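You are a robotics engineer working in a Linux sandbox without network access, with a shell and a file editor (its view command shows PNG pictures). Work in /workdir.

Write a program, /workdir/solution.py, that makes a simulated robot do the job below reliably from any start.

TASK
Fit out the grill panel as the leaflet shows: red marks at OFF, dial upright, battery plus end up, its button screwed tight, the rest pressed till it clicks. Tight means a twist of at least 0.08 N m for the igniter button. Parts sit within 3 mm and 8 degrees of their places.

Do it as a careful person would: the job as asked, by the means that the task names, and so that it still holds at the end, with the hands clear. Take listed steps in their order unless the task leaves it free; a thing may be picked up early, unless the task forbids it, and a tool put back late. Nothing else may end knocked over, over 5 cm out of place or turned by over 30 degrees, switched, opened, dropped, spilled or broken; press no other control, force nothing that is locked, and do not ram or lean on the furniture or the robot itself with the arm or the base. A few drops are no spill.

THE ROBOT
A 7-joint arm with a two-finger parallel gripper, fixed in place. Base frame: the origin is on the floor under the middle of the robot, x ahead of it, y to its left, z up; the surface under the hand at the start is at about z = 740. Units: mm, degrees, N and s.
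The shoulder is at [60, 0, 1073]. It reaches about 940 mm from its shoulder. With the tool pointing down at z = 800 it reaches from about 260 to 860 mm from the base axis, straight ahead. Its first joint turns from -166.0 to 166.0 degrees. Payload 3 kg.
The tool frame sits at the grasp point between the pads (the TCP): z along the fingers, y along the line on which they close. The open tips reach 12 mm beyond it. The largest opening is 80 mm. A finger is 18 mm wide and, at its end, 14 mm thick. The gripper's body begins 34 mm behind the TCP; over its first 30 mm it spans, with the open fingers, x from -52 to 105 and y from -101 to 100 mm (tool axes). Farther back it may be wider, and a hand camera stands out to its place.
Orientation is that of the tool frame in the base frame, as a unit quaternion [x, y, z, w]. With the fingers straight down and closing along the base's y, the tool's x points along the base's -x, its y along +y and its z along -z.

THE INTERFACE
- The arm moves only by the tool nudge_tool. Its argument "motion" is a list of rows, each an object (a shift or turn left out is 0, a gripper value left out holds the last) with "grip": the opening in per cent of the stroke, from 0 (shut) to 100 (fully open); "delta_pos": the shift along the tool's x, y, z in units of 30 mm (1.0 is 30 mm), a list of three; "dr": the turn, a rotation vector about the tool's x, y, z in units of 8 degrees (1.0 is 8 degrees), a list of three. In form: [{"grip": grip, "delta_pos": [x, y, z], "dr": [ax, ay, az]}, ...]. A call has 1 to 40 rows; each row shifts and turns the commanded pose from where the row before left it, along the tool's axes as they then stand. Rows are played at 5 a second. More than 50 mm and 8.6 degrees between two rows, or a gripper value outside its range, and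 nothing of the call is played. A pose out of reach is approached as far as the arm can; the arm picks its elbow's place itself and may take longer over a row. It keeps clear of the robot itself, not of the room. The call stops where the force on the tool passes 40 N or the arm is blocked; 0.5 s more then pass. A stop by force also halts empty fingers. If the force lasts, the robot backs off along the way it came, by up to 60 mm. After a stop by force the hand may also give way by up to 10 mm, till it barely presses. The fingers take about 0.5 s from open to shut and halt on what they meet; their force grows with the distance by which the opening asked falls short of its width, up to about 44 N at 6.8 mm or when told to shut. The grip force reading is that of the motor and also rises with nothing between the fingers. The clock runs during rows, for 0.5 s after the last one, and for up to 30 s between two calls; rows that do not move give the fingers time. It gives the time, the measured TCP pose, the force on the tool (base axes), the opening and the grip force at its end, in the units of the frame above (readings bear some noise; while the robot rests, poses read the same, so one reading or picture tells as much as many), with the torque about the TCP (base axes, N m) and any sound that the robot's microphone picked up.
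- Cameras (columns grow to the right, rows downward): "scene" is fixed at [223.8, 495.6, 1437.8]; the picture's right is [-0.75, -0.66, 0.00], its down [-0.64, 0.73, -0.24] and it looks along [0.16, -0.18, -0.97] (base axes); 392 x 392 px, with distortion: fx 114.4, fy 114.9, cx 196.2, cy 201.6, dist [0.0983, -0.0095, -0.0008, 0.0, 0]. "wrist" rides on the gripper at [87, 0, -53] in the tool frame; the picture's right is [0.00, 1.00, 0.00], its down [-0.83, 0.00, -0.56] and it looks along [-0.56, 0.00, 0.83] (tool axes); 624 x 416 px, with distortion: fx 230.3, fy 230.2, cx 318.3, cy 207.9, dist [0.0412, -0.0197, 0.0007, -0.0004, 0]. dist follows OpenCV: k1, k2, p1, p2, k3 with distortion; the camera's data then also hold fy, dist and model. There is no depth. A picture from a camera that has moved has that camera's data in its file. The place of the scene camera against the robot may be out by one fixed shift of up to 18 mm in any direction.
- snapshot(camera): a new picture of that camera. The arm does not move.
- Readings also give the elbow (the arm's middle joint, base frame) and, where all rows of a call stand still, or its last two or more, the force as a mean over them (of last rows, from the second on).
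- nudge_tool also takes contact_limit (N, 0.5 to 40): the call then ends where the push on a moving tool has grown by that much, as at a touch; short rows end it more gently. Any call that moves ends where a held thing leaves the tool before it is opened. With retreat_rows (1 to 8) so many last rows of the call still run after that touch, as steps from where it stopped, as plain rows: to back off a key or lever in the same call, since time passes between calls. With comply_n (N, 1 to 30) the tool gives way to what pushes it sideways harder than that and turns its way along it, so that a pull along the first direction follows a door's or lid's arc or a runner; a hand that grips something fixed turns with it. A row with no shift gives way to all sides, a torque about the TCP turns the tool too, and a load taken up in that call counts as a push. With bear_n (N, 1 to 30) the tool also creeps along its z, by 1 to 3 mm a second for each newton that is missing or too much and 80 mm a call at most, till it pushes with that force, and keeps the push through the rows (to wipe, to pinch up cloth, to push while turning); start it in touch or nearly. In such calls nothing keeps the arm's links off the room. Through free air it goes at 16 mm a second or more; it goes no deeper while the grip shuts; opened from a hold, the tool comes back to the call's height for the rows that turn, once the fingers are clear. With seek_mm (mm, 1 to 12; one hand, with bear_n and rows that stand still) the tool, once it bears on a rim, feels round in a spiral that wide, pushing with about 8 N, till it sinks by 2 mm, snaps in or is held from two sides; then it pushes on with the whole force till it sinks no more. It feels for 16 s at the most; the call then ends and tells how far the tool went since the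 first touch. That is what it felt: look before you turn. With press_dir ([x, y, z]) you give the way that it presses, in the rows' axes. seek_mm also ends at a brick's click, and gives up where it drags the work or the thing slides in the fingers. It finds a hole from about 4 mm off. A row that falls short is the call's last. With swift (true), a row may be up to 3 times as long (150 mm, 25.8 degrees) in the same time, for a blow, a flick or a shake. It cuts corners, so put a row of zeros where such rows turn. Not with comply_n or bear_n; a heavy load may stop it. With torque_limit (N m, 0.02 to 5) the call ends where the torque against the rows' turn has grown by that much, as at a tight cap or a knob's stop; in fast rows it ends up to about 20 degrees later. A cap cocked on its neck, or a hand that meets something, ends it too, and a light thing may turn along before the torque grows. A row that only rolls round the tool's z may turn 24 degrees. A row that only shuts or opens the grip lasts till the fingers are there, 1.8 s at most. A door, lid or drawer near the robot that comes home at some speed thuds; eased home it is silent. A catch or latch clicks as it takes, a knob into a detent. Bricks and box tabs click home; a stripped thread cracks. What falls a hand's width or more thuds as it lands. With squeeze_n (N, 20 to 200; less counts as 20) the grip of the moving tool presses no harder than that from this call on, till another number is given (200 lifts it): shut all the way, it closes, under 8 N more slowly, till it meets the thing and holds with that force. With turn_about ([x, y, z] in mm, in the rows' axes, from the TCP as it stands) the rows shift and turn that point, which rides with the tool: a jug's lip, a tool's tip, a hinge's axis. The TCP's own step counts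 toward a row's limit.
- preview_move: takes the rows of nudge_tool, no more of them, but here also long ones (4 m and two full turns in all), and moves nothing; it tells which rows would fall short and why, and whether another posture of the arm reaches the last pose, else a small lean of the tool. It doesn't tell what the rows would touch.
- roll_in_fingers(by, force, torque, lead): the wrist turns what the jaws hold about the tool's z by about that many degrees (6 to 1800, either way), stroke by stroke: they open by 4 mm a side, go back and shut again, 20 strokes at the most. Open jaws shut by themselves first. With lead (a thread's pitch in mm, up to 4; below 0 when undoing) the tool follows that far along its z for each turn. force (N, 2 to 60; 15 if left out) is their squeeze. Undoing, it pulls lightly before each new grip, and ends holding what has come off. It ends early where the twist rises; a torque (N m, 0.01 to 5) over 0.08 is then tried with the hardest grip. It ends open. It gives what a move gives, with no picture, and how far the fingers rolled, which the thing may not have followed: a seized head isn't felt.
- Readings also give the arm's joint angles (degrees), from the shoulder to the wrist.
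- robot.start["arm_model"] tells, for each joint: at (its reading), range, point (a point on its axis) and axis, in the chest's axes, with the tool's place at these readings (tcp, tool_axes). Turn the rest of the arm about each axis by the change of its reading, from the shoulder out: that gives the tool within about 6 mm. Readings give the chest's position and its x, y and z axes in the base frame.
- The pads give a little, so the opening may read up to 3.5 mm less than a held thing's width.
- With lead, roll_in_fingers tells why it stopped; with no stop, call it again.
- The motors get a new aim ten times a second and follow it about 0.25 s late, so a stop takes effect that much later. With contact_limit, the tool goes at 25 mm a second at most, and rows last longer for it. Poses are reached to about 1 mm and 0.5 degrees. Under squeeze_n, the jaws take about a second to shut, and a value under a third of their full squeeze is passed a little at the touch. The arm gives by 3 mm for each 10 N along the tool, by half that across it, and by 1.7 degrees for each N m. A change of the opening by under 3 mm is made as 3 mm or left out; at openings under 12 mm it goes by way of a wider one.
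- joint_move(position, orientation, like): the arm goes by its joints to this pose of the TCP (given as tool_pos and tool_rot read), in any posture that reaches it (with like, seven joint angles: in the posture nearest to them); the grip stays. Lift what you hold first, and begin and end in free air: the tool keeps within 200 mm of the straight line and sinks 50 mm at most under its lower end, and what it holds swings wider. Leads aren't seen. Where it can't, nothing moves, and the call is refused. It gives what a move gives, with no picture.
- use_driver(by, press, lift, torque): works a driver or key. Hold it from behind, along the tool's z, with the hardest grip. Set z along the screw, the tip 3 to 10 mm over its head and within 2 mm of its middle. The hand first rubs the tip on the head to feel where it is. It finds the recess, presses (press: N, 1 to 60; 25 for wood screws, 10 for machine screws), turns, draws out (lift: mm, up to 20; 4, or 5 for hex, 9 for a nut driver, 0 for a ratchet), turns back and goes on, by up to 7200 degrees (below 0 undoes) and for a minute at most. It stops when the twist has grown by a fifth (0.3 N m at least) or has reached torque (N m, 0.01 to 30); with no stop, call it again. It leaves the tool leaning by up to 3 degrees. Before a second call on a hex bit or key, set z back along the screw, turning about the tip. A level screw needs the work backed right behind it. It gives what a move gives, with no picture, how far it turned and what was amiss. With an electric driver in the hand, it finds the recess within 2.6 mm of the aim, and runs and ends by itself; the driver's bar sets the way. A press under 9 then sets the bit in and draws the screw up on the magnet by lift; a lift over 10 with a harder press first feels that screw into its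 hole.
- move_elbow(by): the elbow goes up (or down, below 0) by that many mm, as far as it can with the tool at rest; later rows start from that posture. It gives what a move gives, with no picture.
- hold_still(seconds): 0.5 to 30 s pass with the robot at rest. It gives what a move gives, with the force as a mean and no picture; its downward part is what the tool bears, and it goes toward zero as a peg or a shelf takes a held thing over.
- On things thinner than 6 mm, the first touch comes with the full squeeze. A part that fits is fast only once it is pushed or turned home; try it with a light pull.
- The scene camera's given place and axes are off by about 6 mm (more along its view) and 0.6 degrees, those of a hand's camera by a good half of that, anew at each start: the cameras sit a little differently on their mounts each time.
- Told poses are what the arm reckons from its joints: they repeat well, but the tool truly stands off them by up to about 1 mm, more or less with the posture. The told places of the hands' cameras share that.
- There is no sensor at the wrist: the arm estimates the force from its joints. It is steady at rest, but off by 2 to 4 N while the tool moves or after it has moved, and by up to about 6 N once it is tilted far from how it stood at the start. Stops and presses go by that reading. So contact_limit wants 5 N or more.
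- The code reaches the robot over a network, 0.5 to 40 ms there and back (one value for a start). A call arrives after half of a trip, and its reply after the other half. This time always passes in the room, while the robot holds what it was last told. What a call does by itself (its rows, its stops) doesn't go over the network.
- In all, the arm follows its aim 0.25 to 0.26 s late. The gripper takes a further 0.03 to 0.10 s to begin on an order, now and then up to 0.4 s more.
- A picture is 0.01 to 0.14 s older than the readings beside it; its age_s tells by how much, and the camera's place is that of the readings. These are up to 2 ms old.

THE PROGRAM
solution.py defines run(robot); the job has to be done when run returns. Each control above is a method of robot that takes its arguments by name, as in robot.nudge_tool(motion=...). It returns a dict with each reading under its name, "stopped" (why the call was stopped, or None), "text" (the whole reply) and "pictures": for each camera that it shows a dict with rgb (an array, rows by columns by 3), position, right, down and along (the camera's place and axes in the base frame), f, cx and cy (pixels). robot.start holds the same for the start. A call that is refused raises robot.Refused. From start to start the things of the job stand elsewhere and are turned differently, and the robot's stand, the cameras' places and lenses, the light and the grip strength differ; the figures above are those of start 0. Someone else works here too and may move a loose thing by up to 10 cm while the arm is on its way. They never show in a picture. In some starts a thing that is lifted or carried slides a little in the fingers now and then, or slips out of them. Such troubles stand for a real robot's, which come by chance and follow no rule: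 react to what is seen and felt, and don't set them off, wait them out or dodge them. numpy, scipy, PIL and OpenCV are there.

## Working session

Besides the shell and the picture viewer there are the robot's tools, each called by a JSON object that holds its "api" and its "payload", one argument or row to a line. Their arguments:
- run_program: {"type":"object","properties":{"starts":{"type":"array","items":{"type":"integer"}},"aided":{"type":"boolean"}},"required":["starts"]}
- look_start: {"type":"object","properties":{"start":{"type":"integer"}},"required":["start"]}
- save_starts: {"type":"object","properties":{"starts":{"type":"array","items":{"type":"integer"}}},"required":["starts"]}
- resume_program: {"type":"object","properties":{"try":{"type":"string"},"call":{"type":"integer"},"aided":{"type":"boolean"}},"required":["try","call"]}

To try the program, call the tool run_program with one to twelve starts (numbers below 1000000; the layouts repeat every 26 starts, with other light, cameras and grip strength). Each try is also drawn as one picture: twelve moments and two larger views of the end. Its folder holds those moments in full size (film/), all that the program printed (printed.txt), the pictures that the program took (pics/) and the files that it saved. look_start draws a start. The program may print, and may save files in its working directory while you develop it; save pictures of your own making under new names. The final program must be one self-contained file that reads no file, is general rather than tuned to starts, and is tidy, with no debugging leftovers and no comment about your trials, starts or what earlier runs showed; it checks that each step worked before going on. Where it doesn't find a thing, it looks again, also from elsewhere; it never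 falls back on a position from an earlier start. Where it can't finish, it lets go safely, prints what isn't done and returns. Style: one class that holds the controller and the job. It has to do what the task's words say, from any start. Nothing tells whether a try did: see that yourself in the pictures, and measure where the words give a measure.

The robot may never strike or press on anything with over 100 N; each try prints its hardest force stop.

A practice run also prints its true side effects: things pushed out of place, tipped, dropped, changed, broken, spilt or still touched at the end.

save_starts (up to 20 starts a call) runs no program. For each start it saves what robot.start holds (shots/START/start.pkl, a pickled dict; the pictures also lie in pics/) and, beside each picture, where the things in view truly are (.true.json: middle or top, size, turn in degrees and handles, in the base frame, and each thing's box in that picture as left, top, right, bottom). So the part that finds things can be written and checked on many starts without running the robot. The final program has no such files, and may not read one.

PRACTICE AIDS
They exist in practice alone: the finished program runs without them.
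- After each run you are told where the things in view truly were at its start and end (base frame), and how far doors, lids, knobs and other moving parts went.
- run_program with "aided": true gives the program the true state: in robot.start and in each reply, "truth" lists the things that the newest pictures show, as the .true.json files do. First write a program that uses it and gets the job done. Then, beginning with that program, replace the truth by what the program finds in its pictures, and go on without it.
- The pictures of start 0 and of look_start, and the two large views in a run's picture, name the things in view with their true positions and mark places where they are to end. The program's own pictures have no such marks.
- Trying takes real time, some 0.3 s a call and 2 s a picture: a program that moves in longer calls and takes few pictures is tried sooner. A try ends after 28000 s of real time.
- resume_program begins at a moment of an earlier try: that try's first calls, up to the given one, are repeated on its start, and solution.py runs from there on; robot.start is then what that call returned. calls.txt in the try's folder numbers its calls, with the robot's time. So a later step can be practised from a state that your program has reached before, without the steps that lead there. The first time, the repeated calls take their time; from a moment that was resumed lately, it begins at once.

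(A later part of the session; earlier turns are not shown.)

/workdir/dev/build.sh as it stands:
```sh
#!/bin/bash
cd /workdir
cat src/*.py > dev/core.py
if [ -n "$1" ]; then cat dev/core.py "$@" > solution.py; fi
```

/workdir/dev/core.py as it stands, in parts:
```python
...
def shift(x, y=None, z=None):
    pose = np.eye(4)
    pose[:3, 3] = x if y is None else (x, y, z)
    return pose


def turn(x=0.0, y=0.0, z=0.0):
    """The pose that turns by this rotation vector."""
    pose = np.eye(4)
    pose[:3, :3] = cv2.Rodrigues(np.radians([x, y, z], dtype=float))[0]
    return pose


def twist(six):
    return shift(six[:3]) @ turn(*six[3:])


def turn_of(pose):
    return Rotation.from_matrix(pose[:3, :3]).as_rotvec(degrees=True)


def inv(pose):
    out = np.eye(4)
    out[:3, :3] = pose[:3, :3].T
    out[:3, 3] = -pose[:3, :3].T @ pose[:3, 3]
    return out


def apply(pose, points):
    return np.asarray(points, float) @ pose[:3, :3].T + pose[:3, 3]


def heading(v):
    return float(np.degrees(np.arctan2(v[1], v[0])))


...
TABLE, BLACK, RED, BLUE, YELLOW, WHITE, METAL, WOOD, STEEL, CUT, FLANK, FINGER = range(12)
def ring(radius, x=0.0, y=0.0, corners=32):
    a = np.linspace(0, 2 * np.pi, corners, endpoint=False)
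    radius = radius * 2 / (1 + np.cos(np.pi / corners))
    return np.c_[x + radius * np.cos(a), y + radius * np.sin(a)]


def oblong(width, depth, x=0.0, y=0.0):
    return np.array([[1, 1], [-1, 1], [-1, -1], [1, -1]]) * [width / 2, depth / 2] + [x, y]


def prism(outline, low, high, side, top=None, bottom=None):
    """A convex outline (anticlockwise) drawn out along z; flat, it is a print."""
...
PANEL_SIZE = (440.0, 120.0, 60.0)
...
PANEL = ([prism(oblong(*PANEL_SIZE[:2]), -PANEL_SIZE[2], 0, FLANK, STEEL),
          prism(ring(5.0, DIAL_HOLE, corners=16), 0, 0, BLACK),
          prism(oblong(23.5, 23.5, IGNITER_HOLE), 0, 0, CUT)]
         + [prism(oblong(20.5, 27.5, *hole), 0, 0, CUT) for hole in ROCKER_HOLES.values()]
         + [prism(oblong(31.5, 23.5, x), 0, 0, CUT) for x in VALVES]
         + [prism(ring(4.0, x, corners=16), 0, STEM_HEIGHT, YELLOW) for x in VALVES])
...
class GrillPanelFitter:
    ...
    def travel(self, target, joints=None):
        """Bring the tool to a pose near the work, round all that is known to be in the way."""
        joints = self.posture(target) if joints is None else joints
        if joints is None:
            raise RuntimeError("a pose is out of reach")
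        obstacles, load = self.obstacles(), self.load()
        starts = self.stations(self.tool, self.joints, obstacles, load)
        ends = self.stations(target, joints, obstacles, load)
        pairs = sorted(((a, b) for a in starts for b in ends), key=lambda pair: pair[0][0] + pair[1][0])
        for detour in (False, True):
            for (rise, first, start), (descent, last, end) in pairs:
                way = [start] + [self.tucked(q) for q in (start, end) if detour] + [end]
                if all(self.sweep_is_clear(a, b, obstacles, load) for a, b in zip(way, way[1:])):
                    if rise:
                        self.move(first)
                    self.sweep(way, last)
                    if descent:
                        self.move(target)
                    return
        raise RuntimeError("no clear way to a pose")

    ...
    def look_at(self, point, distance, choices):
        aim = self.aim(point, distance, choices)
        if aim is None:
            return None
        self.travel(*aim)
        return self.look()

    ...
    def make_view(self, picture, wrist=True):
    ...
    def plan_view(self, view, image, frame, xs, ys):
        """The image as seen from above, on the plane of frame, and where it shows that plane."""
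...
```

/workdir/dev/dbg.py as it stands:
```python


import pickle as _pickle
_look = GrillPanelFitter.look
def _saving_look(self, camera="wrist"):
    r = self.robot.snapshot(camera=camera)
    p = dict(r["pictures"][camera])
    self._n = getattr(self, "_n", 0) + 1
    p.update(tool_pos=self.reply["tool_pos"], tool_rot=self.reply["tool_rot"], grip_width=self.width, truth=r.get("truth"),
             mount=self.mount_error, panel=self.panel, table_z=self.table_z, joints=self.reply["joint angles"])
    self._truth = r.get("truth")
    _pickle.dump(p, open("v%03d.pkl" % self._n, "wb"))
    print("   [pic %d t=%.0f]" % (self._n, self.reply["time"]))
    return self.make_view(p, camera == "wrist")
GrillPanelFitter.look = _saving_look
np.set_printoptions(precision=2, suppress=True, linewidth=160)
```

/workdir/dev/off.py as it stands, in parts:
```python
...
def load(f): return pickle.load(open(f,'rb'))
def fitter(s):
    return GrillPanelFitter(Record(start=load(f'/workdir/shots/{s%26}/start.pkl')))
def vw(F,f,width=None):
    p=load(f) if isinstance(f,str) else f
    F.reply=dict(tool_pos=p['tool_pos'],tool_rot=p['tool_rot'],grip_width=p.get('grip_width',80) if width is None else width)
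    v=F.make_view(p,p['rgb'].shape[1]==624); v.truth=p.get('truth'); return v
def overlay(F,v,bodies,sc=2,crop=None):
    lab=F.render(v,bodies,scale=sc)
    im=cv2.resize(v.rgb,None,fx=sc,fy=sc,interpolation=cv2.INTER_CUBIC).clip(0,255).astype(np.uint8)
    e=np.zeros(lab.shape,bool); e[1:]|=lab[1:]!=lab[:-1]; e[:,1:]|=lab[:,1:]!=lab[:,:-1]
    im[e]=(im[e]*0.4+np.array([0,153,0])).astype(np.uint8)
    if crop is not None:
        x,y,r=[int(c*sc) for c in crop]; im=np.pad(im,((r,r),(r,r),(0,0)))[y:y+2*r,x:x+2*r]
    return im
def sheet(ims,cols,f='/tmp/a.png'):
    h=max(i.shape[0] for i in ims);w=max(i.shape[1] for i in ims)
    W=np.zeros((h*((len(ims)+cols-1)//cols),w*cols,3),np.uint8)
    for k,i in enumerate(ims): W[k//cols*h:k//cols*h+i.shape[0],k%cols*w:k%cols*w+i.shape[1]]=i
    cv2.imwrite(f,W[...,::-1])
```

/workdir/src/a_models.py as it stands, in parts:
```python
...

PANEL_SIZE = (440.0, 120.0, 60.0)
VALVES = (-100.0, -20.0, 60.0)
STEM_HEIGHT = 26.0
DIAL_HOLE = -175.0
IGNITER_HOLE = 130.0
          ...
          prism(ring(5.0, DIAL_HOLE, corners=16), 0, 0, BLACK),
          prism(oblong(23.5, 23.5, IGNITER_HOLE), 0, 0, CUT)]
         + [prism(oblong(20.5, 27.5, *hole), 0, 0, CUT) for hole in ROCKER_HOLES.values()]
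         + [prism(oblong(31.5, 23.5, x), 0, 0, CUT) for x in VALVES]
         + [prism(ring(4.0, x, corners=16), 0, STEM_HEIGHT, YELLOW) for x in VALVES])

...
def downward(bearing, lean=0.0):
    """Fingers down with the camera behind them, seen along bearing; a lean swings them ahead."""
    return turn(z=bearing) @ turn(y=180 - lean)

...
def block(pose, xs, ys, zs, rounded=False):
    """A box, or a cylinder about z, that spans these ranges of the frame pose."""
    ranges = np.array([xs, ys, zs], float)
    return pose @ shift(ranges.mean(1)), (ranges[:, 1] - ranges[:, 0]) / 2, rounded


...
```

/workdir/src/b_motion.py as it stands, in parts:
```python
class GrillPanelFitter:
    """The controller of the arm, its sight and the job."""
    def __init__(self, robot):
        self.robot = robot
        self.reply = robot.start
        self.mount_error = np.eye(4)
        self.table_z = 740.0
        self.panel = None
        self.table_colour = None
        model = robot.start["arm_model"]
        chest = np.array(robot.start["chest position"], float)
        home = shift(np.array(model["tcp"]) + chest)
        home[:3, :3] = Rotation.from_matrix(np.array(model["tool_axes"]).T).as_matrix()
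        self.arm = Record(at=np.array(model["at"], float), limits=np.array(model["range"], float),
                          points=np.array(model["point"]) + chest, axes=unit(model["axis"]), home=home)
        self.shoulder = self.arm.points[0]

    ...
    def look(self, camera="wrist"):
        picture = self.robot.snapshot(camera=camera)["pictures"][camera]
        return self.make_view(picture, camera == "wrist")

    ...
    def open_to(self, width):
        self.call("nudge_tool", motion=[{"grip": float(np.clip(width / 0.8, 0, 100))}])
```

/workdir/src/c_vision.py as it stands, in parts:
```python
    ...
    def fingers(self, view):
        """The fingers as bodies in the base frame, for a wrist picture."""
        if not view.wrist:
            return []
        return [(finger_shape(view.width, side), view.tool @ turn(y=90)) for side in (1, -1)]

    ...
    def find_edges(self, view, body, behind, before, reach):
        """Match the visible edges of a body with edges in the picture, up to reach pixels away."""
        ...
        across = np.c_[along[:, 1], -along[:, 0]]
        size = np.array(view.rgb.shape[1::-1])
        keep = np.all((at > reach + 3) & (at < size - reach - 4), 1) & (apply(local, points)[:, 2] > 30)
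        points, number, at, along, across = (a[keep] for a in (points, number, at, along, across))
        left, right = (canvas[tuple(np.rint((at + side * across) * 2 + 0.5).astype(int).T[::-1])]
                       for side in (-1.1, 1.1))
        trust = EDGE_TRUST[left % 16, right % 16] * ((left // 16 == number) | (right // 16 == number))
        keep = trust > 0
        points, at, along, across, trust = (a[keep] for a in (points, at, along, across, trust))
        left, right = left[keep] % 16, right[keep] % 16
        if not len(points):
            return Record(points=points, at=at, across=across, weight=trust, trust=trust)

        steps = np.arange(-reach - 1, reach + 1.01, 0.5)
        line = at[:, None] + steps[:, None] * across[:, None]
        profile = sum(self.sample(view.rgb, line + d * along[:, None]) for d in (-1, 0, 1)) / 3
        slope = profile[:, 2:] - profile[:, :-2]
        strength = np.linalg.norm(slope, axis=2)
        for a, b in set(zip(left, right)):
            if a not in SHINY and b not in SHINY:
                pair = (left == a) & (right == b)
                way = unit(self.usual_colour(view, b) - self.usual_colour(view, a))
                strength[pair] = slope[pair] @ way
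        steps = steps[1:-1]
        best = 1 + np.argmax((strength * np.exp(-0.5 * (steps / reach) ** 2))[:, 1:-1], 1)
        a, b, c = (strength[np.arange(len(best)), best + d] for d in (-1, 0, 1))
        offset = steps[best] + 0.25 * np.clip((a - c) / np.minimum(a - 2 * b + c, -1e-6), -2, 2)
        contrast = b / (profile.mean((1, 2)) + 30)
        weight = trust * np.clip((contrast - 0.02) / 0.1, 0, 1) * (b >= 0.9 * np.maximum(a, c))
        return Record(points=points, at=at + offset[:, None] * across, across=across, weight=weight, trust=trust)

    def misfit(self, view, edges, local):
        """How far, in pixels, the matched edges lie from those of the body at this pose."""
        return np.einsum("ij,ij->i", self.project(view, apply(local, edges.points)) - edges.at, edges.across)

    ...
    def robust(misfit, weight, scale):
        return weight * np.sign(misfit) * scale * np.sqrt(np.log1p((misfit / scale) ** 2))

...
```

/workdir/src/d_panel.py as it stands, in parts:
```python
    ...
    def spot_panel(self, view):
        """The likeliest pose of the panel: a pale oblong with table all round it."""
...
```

View /tmp/a.png

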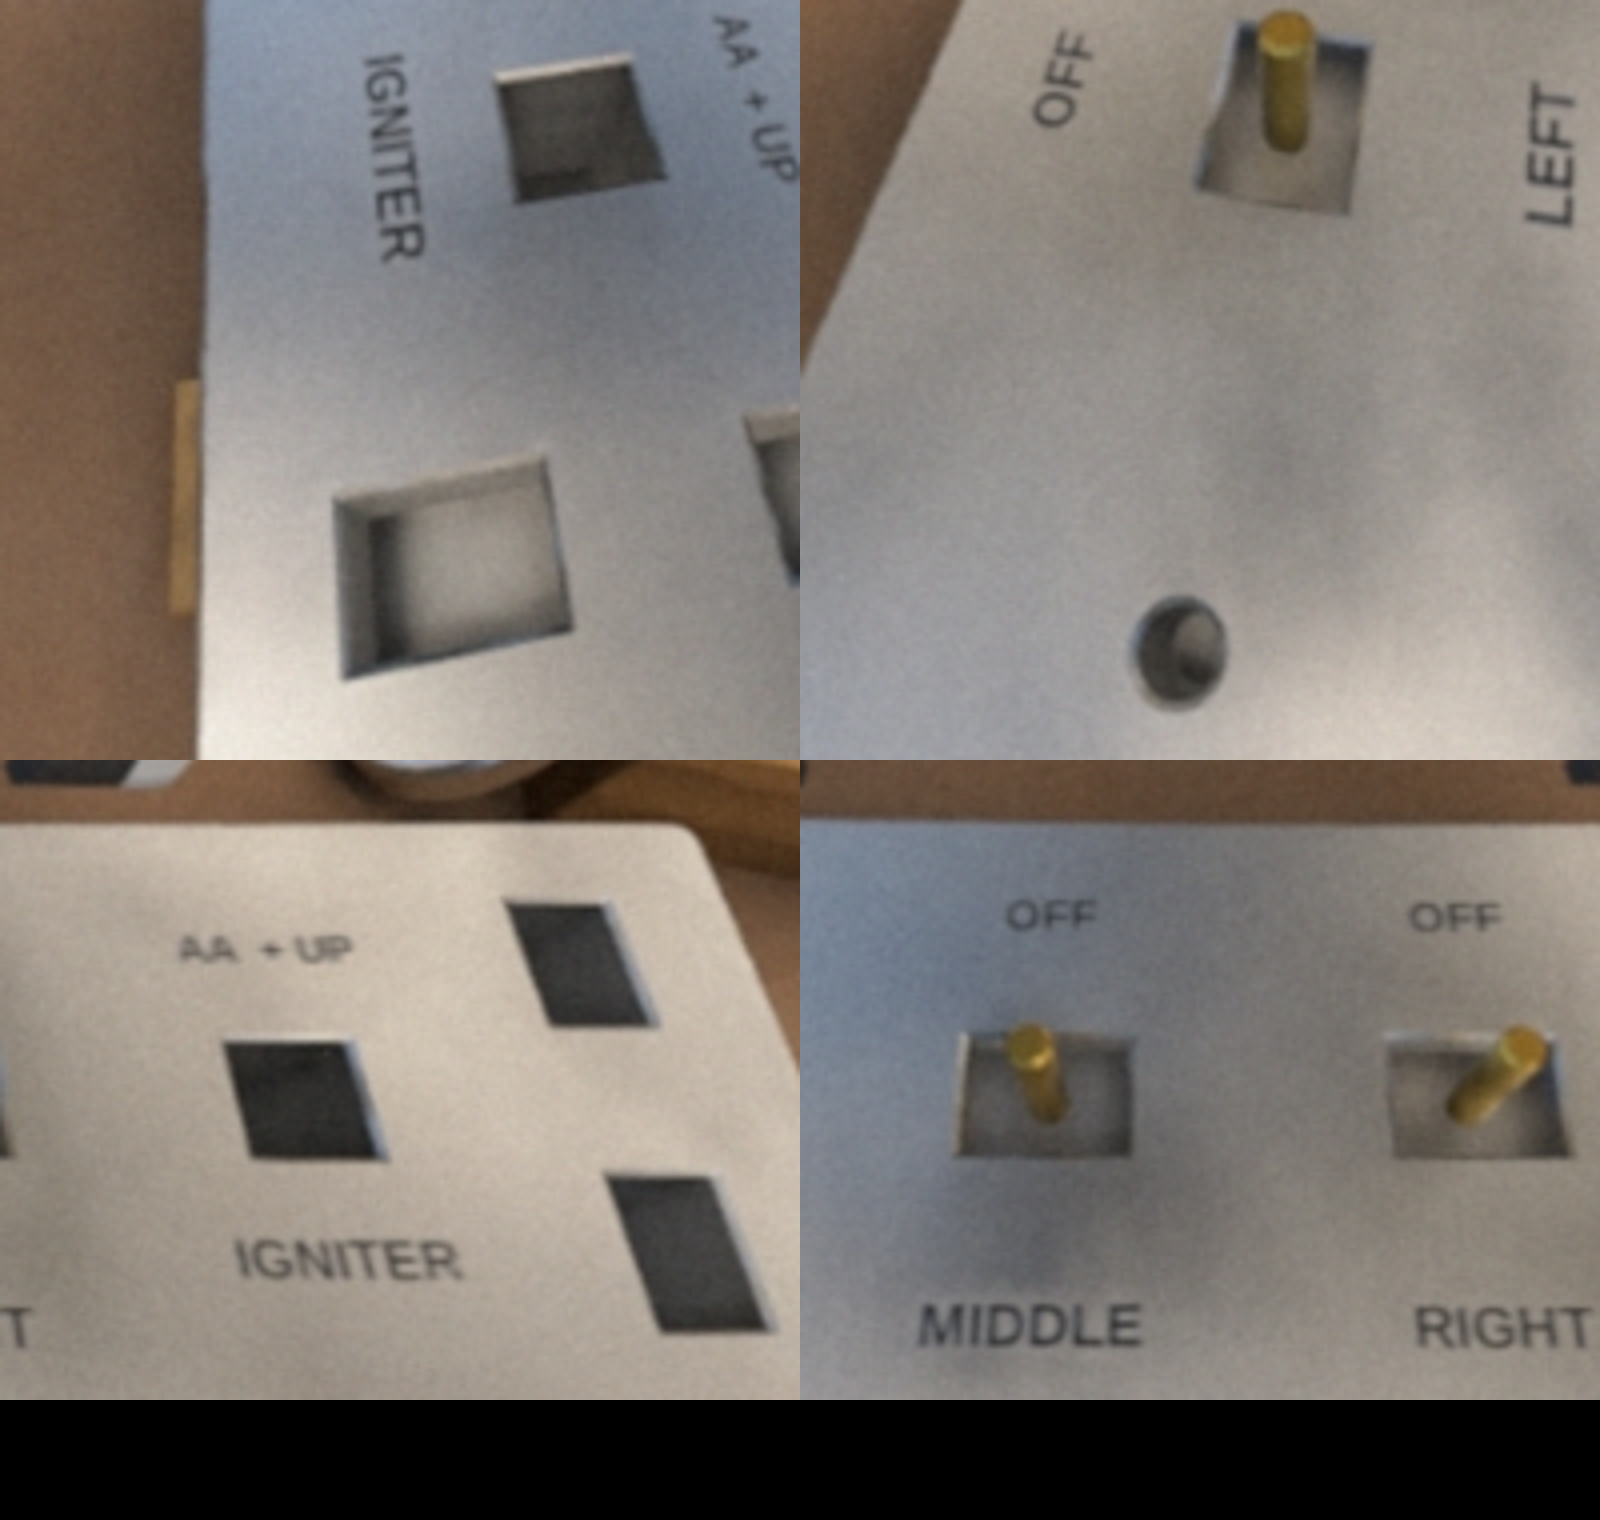

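```bash
cd /workdir; python3 - <<'E'
s=open('src/c_vision.py').read()
s=s.replace("""        points, at, along, across, trust = (a[keep] for a in (points, at, along, across, trust))
        left, right = left[keep] % 16, right[keep] % 16
        if not len(points):
            return Record(points=points, at=at, across=across, weight=trust, trust=trust)
""","""        points, at, along, across, trust = (a[keep] for a in (points, at, along, across, trust))
        left, right, number = left[keep] % 16, right[keep] % 16, number[keep] - 1 - sum(len(s) for s, _ in behind)
        if not len(points):
            return Record(points=points, at=at, across=across, weight=trust, trust=trust, solid=number)
""")
s=s.replace("across=across, weight=weight, trust=trust)","across=across, weight=weight, trust=trust,\n                      solid=number)")
open('src/c_vision.py','w').write(s)
E
cat >> src/d_panel.py <<'E'
    def calibrate(self, views, reaches):
        """Fit the panel's place and the seat of the wrist camera to pictures from several sides."""
        spread = np.array([4, 4, 6, 0.5, 0.5, 0.5, 30, 30, 3, 5])
        for reach in reaches:
            panel = self.panel
            matched = [self.find_edges(view, (PANEL, panel), [], self.fingers(view), reach) for view in views]
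            weight = np.concatenate([edges.weight for edges in matched])
            start = np.r_[self.mount_error[:3, 3], turn_of(self.mount_error),
                          0, 0, panel[2, 3] - self.table_z - PANEL_SIZE[2], 0]

            def poses(x):
                return twist(x[:6]), panel @ shift(x[6], x[7], x[8] - start[8]) @ turn(z=x[9])

            def misfits(x):
                error, pose = poses(x)
                return np.concatenate([self.misfit(view, edges, inv(view.told @ error) @ pose)
                                       for view, edges in zip(views, matched)])

            found = least_squares(lambda x: np.r_[self.robust(misfits(x), weight, reach / 3) / 2, x / spread],
                                  start, x_scale=spread, max_nfev=15).x
            self.mount_error, self.panel = poses(found)
        trust = sum(edges.trust.sum() for edges in matched)
        return (weight * (np.abs(misfits(found)) < 1.0)).sum() / max(trust, 100)

E
dev/build.sh; cat > /tmp/t1.py <<'E'
exec(open('/workdir/dev/off.py').read())
F=fitter(5)
V=[vw(F,f'runs/012_start5/v{k:03d}.pkl') for k in range(1,9)]
for k in (5,6,7): V[k].width=0
sc,F.panel=F.spot_panel(V[0])
t=time.time()
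for n in (1,2,3,4,5,8):
    print(n,F.calibrate(V[:n],(12,6,3)),F.mount_error[:3,3],turn_of(F.mount_error),F.panel[:3,3],heading(F.panel[:3,0]),time.time()-t)
sheet([overlay(F,v,[(PANEL,F.panel)]+F.fingers(v),2)[::-1,::-1][:,200:1050] for v in V[1:5]],2)
print([v.width for v in V])
E
python3 /tmp/t1.py
```

```text
1 0.8107513417936352 [ 0.05  0.49 -3.78] [0.55 0.47 0.13] [394.43 503.13 799.02] -45.21312592868011 0.14671969413757324
2 0.7338886211937586 [ 0.53 -5.36 -6.55] [0.46 0.18 0.11] [391.12 497.94 801.03] -45.22891163275918 0.38961052894592285
3 0.7730393165686897 [0.47 1.03 0.91] [ 0.11 -0.01 -0.13] [398.36 504.2  796.98] -44.95492166785177 0.7686605453491211
4 0.7796485712160083 [0.85 1.84 1.78] [ 0.2  -0.06 -0.25] [398.59 504.73 796.68] -44.82185153433274 1.1371815204620361
5 0.7440192846117051 [0.54 0.79 2.69] [ 0.17 -0.02 -0.31] [398.5  504.34 795.19] -44.7080152070207 1.6036198139190674
8 0.7472323756194087 [1.35 1.18 1.3 ] [ 0.13 -0.13  0.03] [398.44 504.49 796.66] -45.073636388532414 2.2896711826324463
[80.0, 80.0, 80.0, 80.0, 80.0, 0, 0, 0]
```

View /tmp/a.png

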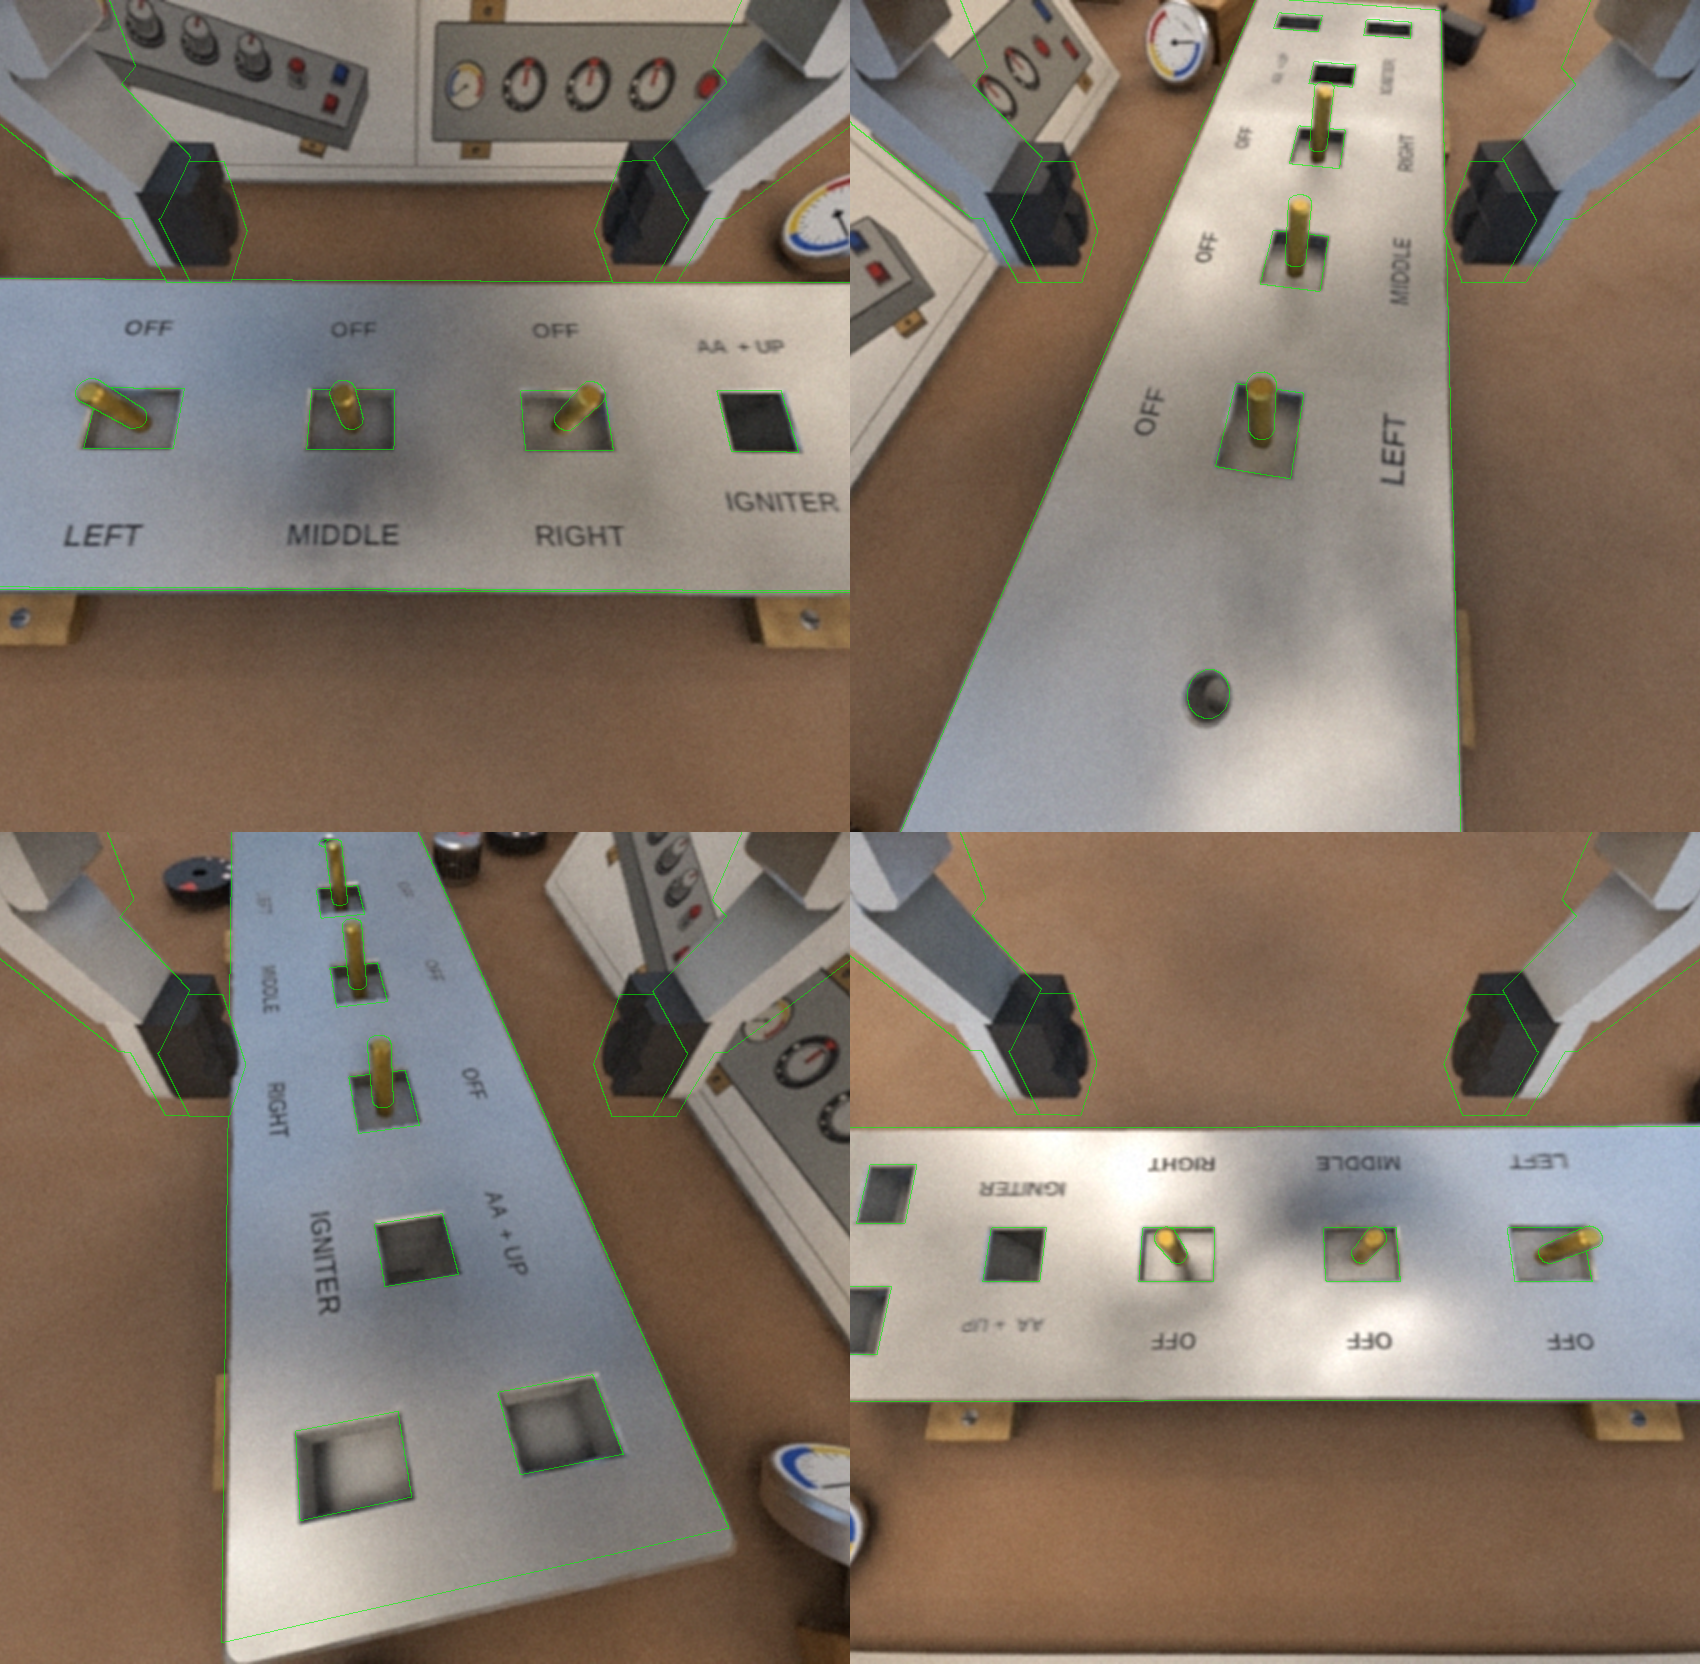

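```bash
cd /workdir; cat > dev/fitpanel.py <<'E'
exec(open('/workdir/dev/off.py').read())
import core
def mk(d):
    return ([prism(oblong(d['L'],d['W'],d['x0'],d['y0']),-57,0,FLANK,STEEL),prism(ring(d['rd'],d['xd'],d['yd'],16),0,0,BLACK),prism(oblong(d['wi'],d['hi'],d['xi'],d['yi']),0,0,CUT),
      prism(oblong(d['wr'],d['hr'],d['xr'],d['yr1']),0,0,CUT),prism(oblong(d['wr'],d['hr'],d['xr'],d['yr2']),0,0,CUT)]
      +[prism(oblong(d['wv'],d['hv'],x),0,0,CUT) for x in (d['v1'],-20,d['v3'])]+[prism(ring(d['rs'],x,corners=16),0,d['hs'],YELLOW) for x in (d['v1'],-20,d['v3'])])
D=dict(L=450,W=120,x0=0,y0=0,rd=5,xd=-175,yd=0,wi=23.5,hi=23.5,xi=130,yi=0,wr=20.5,hr=27.5,xr=190,yr1=-28,yr2=28,wv=31.5,hv=23.5,v1=-100,v3=60,rs=4,hs=26)
keys=list(D)
runs=sys.argv[1:]
data=[]
for r in runs:
    s=int(r.split('start')[1]); F=fitter(s)
    V=[vw(F,f) for f in sorted(glob.glob(r+'/v*.pkl'))]; V=[v for v in V if v.wrist][:8]
    sc,F.panel=F.spot_panel(V[0]); core.PANEL=mk(D)
    for n in (1,2,3,5,8): F.calibrate(V[:n],(12,6,3))
    data.append((F,V))
def box(s): lo,hi=s.corners.min(0),s.corners.max(0); return lo,np.maximum(hi-lo,1e-9)
for it,reach in enumerate((4,3,2,2)):
    M=mk(D); E=[[F.find_edges(v,(M,F.panel),[],F.fingers(v),reach) for v in V] for F,V in data]
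    B=np.array([box(s) for s in M])
    def res(x):
        d={k:D[k]+x[i] for i,k in enumerate(keys)}; B2=np.array([box(s) for s in mk(d)]); out=[]
        for j,((F,V),Es) in enumerate(zip(data,E)):
            y=x[len(keys)+10*j:][:10]
            for v,e in zip(V,Es):
                p=(e.points-B[e.solid,0])/B[e.solid,1]*B2[e.solid,1]+B2[e.solid,0]
                m=F.misfit(v,Record(points=p,at=e.at,across=e.across),inv(v.told@F.mount_error@twist(y[:6]))@F.panel@shift(y[6:9])@turn(z=y[9]))
                out.append(F.robust(m,e.weight,0.7))
        return np.r_[np.concatenate(out),x*0.01]
    r=least_squares(res,np.zeros(len(keys)+10*len(data)),max_nfev=8); x=r.x
    for i,k in enumerate(keys): D[k]+=x[i]
    for j,(F,V) in enumerate(data):
        y=x[len(keys)+10*j:][:10]; F.mount_error=F.mount_error@twist(y[:6]); F.panel=F.panel@shift(y[6:9])@turn(z=y[9])
    print(np.sqrt(np.mean(r.fun**2)))
print({k:round(float(v),2) for k,v in D.items()})
for F,V in data: print(F.mount_error[:3,3],turn_of(F.mount_error),F.panel[:3,3],heading(F.panel[:3,0]))
pickle.dump([(r,F.mount_error,F.panel) for r,(F,V) in zip(runs,data)],open('/tmp/cal.pkl','wb'))
E
python3 dev/fitpanel.py runs/012_start5
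```

```text
0.43716107100484264
0.42491834588870775
0.4027575816666737
0.3985534603158011
{'L': 447.18, 'W': 119.35, 'x0': 1.23, 'y0': 0.18, 'rd': 4.74, 'xd': -176.22, 'yd': -0.31, 'wi': 22.63, 'hi': 23.2, 'xi': 129.69, 'yi': -0.04, 'wr': 19.33, 'hr': 27.23, 'xr': 189.65, 'yr1': -28.15, 'yr2': 28.01, 'wv': 31.65, 'hv': 24.45, 'v1': -100.46, 'v3': 59.33, 'rs': 3.74, 'hs': 24.48}
[1.43 0.57 3.03] [ 0.07 -0.14  0.04] [398.38 504.51 795.49] -45.08790950542095
```

```bash
cd /workdir; cat > /tmp/t1.py <<'E'
exec(open('/workdir/dev/off.py').read())
F=fitter(5)
_,F.mount_error,F.panel=load('/tmp/cal.pkl')[0]
ims=[]
for k,z,xs in ((9,820,np.arange(-800,-150,1.)),(10,810,np.arange(150,800,1.))):
    v=vw(F,f'runs/012_start5/v{k:03d}.pkl')
    fr=F.panel.copy(); fr[2,3]=z
    ys=np.arange(550,0,-1.)
    im,seen=F.plan_view(v,v.rgb,fr,xs,ys); im=(im*seen[...,None]).astype(np.uint8).copy()
    for x in range(-800,800,50):
        if x in xs: cv2.line(im,(int(x-xs[0]),0),(int(x-xs[0]),8),(0,255,0)); cv2.putText(im,str(x),(int(x-xs[0])-15,20),0,0.35,(0,255,0))
    for y in range(50,550,50): cv2.line(im,(0,550-y),(8,550-y),(0,255,0)); cv2.putText(im,str(y),(10,554-y),0,0.35,(0,255,0))
    ims.append(im)
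    for t in v.truth['things'] if isinstance(v.truth,dict) else v.truth: 
        if t['size'][0]>100: print(t, apply(inv(F.panel),t['centre']))
sheet(ims,2)
E
python3 /tmp/t1.py
```

```text
{'name': 'leaflet', 'centre': [588.0, 687.0, 873.0], 'size': [420.0, 193.0, 265.0], 'yaw': -45.0, 'tilt': 0, 'foot_top_z': [740.0, 1005.0]} [  4.64 263.13  77.51]
{'name': 'parts block', 'centre': [704.0, 349.0, 759.0], 'size': [140.0, 50.0, 38.0], 'yaw': -57.0, 'tilt': 0, 'foot_top_z': [740.0, 778.0]} [325.91 106.64 -36.49]
{'name': 'leaflet', 'centre': [588.0, 687.0, 873.0], 'size': [420.0, 193.0, 265.0], 'yaw': -45.0, 'tilt': 0, 'foot_top_z': [740.0, 1005.0]} [  4.64 263.13  77.51]
```

View /tmp/a.png

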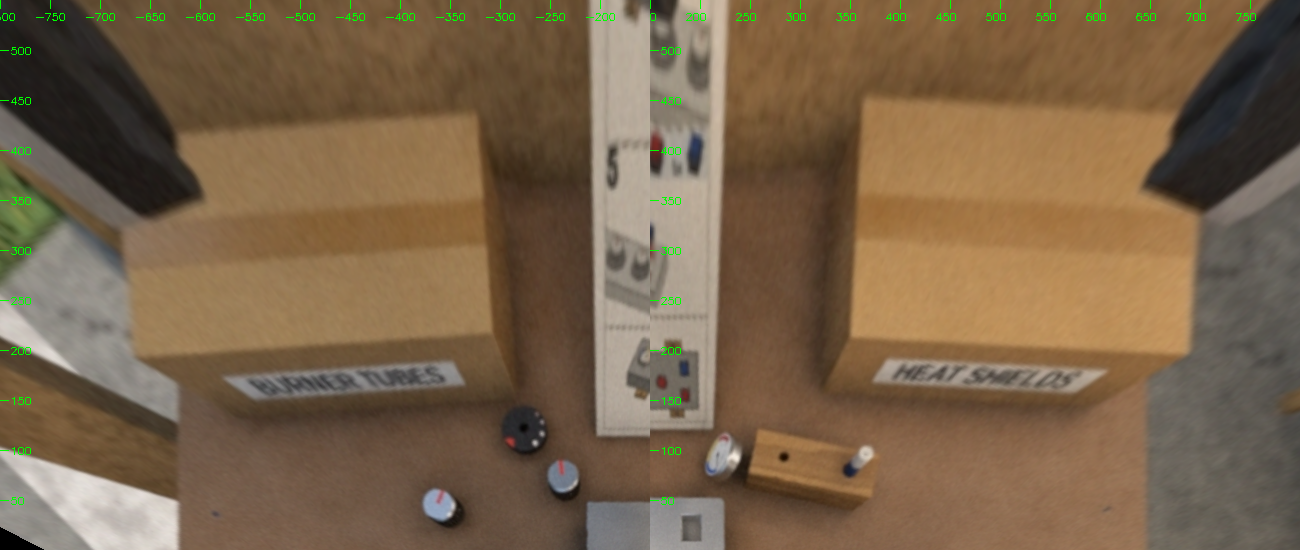

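```bash
cd /workdir; python3 - <<'E'
s=open('src/a_models.py').read()
s=s.replace("PANEL_SIZE = (440.0, 120.0, 60.0)","PANEL_SIZE = (448.0, 119.6, 56.0)").replace("STEM_HEIGHT = 26.0","STEM_HEIGHT = 24.5").replace("DIAL_HOLE = -175.0","DIAL_HOLE = -176.0")
s=s.replace("oblong(23.5, 23.5, IGN","oblong(23.0, 23.0, IGN").replace("oblong(20.5, 27.5,","oblong(19.5, 27.3,").replace("oblong(31.5, 23.5, x)","oblong(31.7, 24.4, x)").replace("ring(4.0, x","ring(3.75, x")
open('src/a_models.py','w').write(s)
s=open('src/b_motion.py').read()
s=s.replace("        self.table_colour = None\n","        self.furniture = []\n")
open('src/b_motion.py','w').write(s)
E
cat >> src/d_panel.py <<'E'
    def look_on_panel(self, point, distance, choices):
        """Look at a point of the panel's frame; bearings count from the way to its back."""
        back = heading(self.panel[:3, 1])
        return self.look_at(apply(self.panel, point), distance, [(back + b, steep) for b, steep in choices])

    def find_panel(self):
        """Find the panel from a safe height, then measure it and the camera's seat from near by."""
        _, hint = self.spot_panel(self.make_view(self.robot.start["pictures"]["scene"], False))
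        for bearing in (heading(hint[:3, 3] - self.shoulder), 0, 45, -45, 80, -80):
            self.panel, self.furniture, self.mount_error = None, [], np.eye(4)
            self.travel(shift(*self.shoulder[:2], self.table_z + 320) @ turn(z=bearing) @ shift(420, 0, 0)
                        @ downward(0, 4))
            views = [self.look()]
            score, self.panel = self.spot_panel(views[0])
            if score < 0.45 or self.calibrate(views, (6, 4, 2)) < 0.3:
                continue
            self.furniture = self.rough_furniture()
            for point, distance, choices in CALIBRATION_LOOKS:
                view = self.look_on_panel(point, distance, choices)
                if view is not None:
                    views.append(view)
                    share = self.calibrate(views, (10, 5, 2.5))
            if len(views) > 3 and share > 0.5:
                self.calibrate(views, (2, 1.5))
                return views
        raise Failure("the panel was not found")

    def rough_furniture(self):
        """Room for all that may stand round the panel, till it has been measured."""
        table = self.panel @ shift(0, 0, -PANEL_SIZE[2])
        return [block(table, (-900, 900), (-400, 500), (0, 90)),
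                block(table @ shift(0, 145, 0) @ turn(x=54), (-235, 235), (0, 345), (-200, 10)),
                block(table, (-900, 900), (370, 500), (0, 330))]

E
cat >> src/a_models.py <<'E'


CALIBRATION_LOOKS = (((0, 0, 0), 250, ((0, 72), (0, 62), (0, 54))),
                     ((-90, 0, 0), 160, ((-80, 62), (-60, 62), (-40, 62))),
                     ((-20, 0, 0), 210, ((180, 75), (160, 80), (-160, 80), (140, 75), (-140, 75))),
                     ((130, 0, 0), 160, ((80, 62), (60, 62), (40, 62))),
                     ((20, 0, 0), 165, ((0, 66), (0, 56))))


class Failure(Exception):
    """A step did not work."""

E
sed -i 's/raise RuntimeError/raise Failure/' src/*.py
cat > dev/stub.py <<'E'
GrillPanelFitter.obstacles=lambda self:[block(np.eye(4),(-2000,2000),(-2000,2000),(600,740))]+self.furniture
GrillPanelFitter.load=lambda self:[]
E
cat > dev/s1.py <<'E'
def run(robot):
    F=GrillPanelFitter(robot)
    V=F.find_panel()
    def lk(u,v,z,d,ch):
        try:
            r=F.look_on_panel([u,v,z],d,ch)
            if r is None: print('none',u,v)
        except Exception as e: print('EXC',u,v,repr(e))
    F.open_to(0)
    for u in (370,0,-370):
        lk(u,-40,-56,360,[(180,90),(160,90),(-160,90),(140,90),(0,80),(0,70),(0,60)])
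    lk(-330,120,-56,330,[(20,60),(30,50)])
    lk(330,120,-56,330,[(-20,60),(-30,50)])
    print(len(V),F.mount_error[:3,3],turn_of(F.mount_error),F.panel[:3,3],heading(F.panel[:3,0]))
E
sed -i 's/^    print("   \[pic/    if VERBOSE: print("   [pic/; s/^import pickle as _pickle/import pickle as _pickle\nVERBOSE=False/' dev/dbg.py
dev/build.sh dev/dbg.py dev/stub.py dev/s1.py
```

```text
(no output)
```

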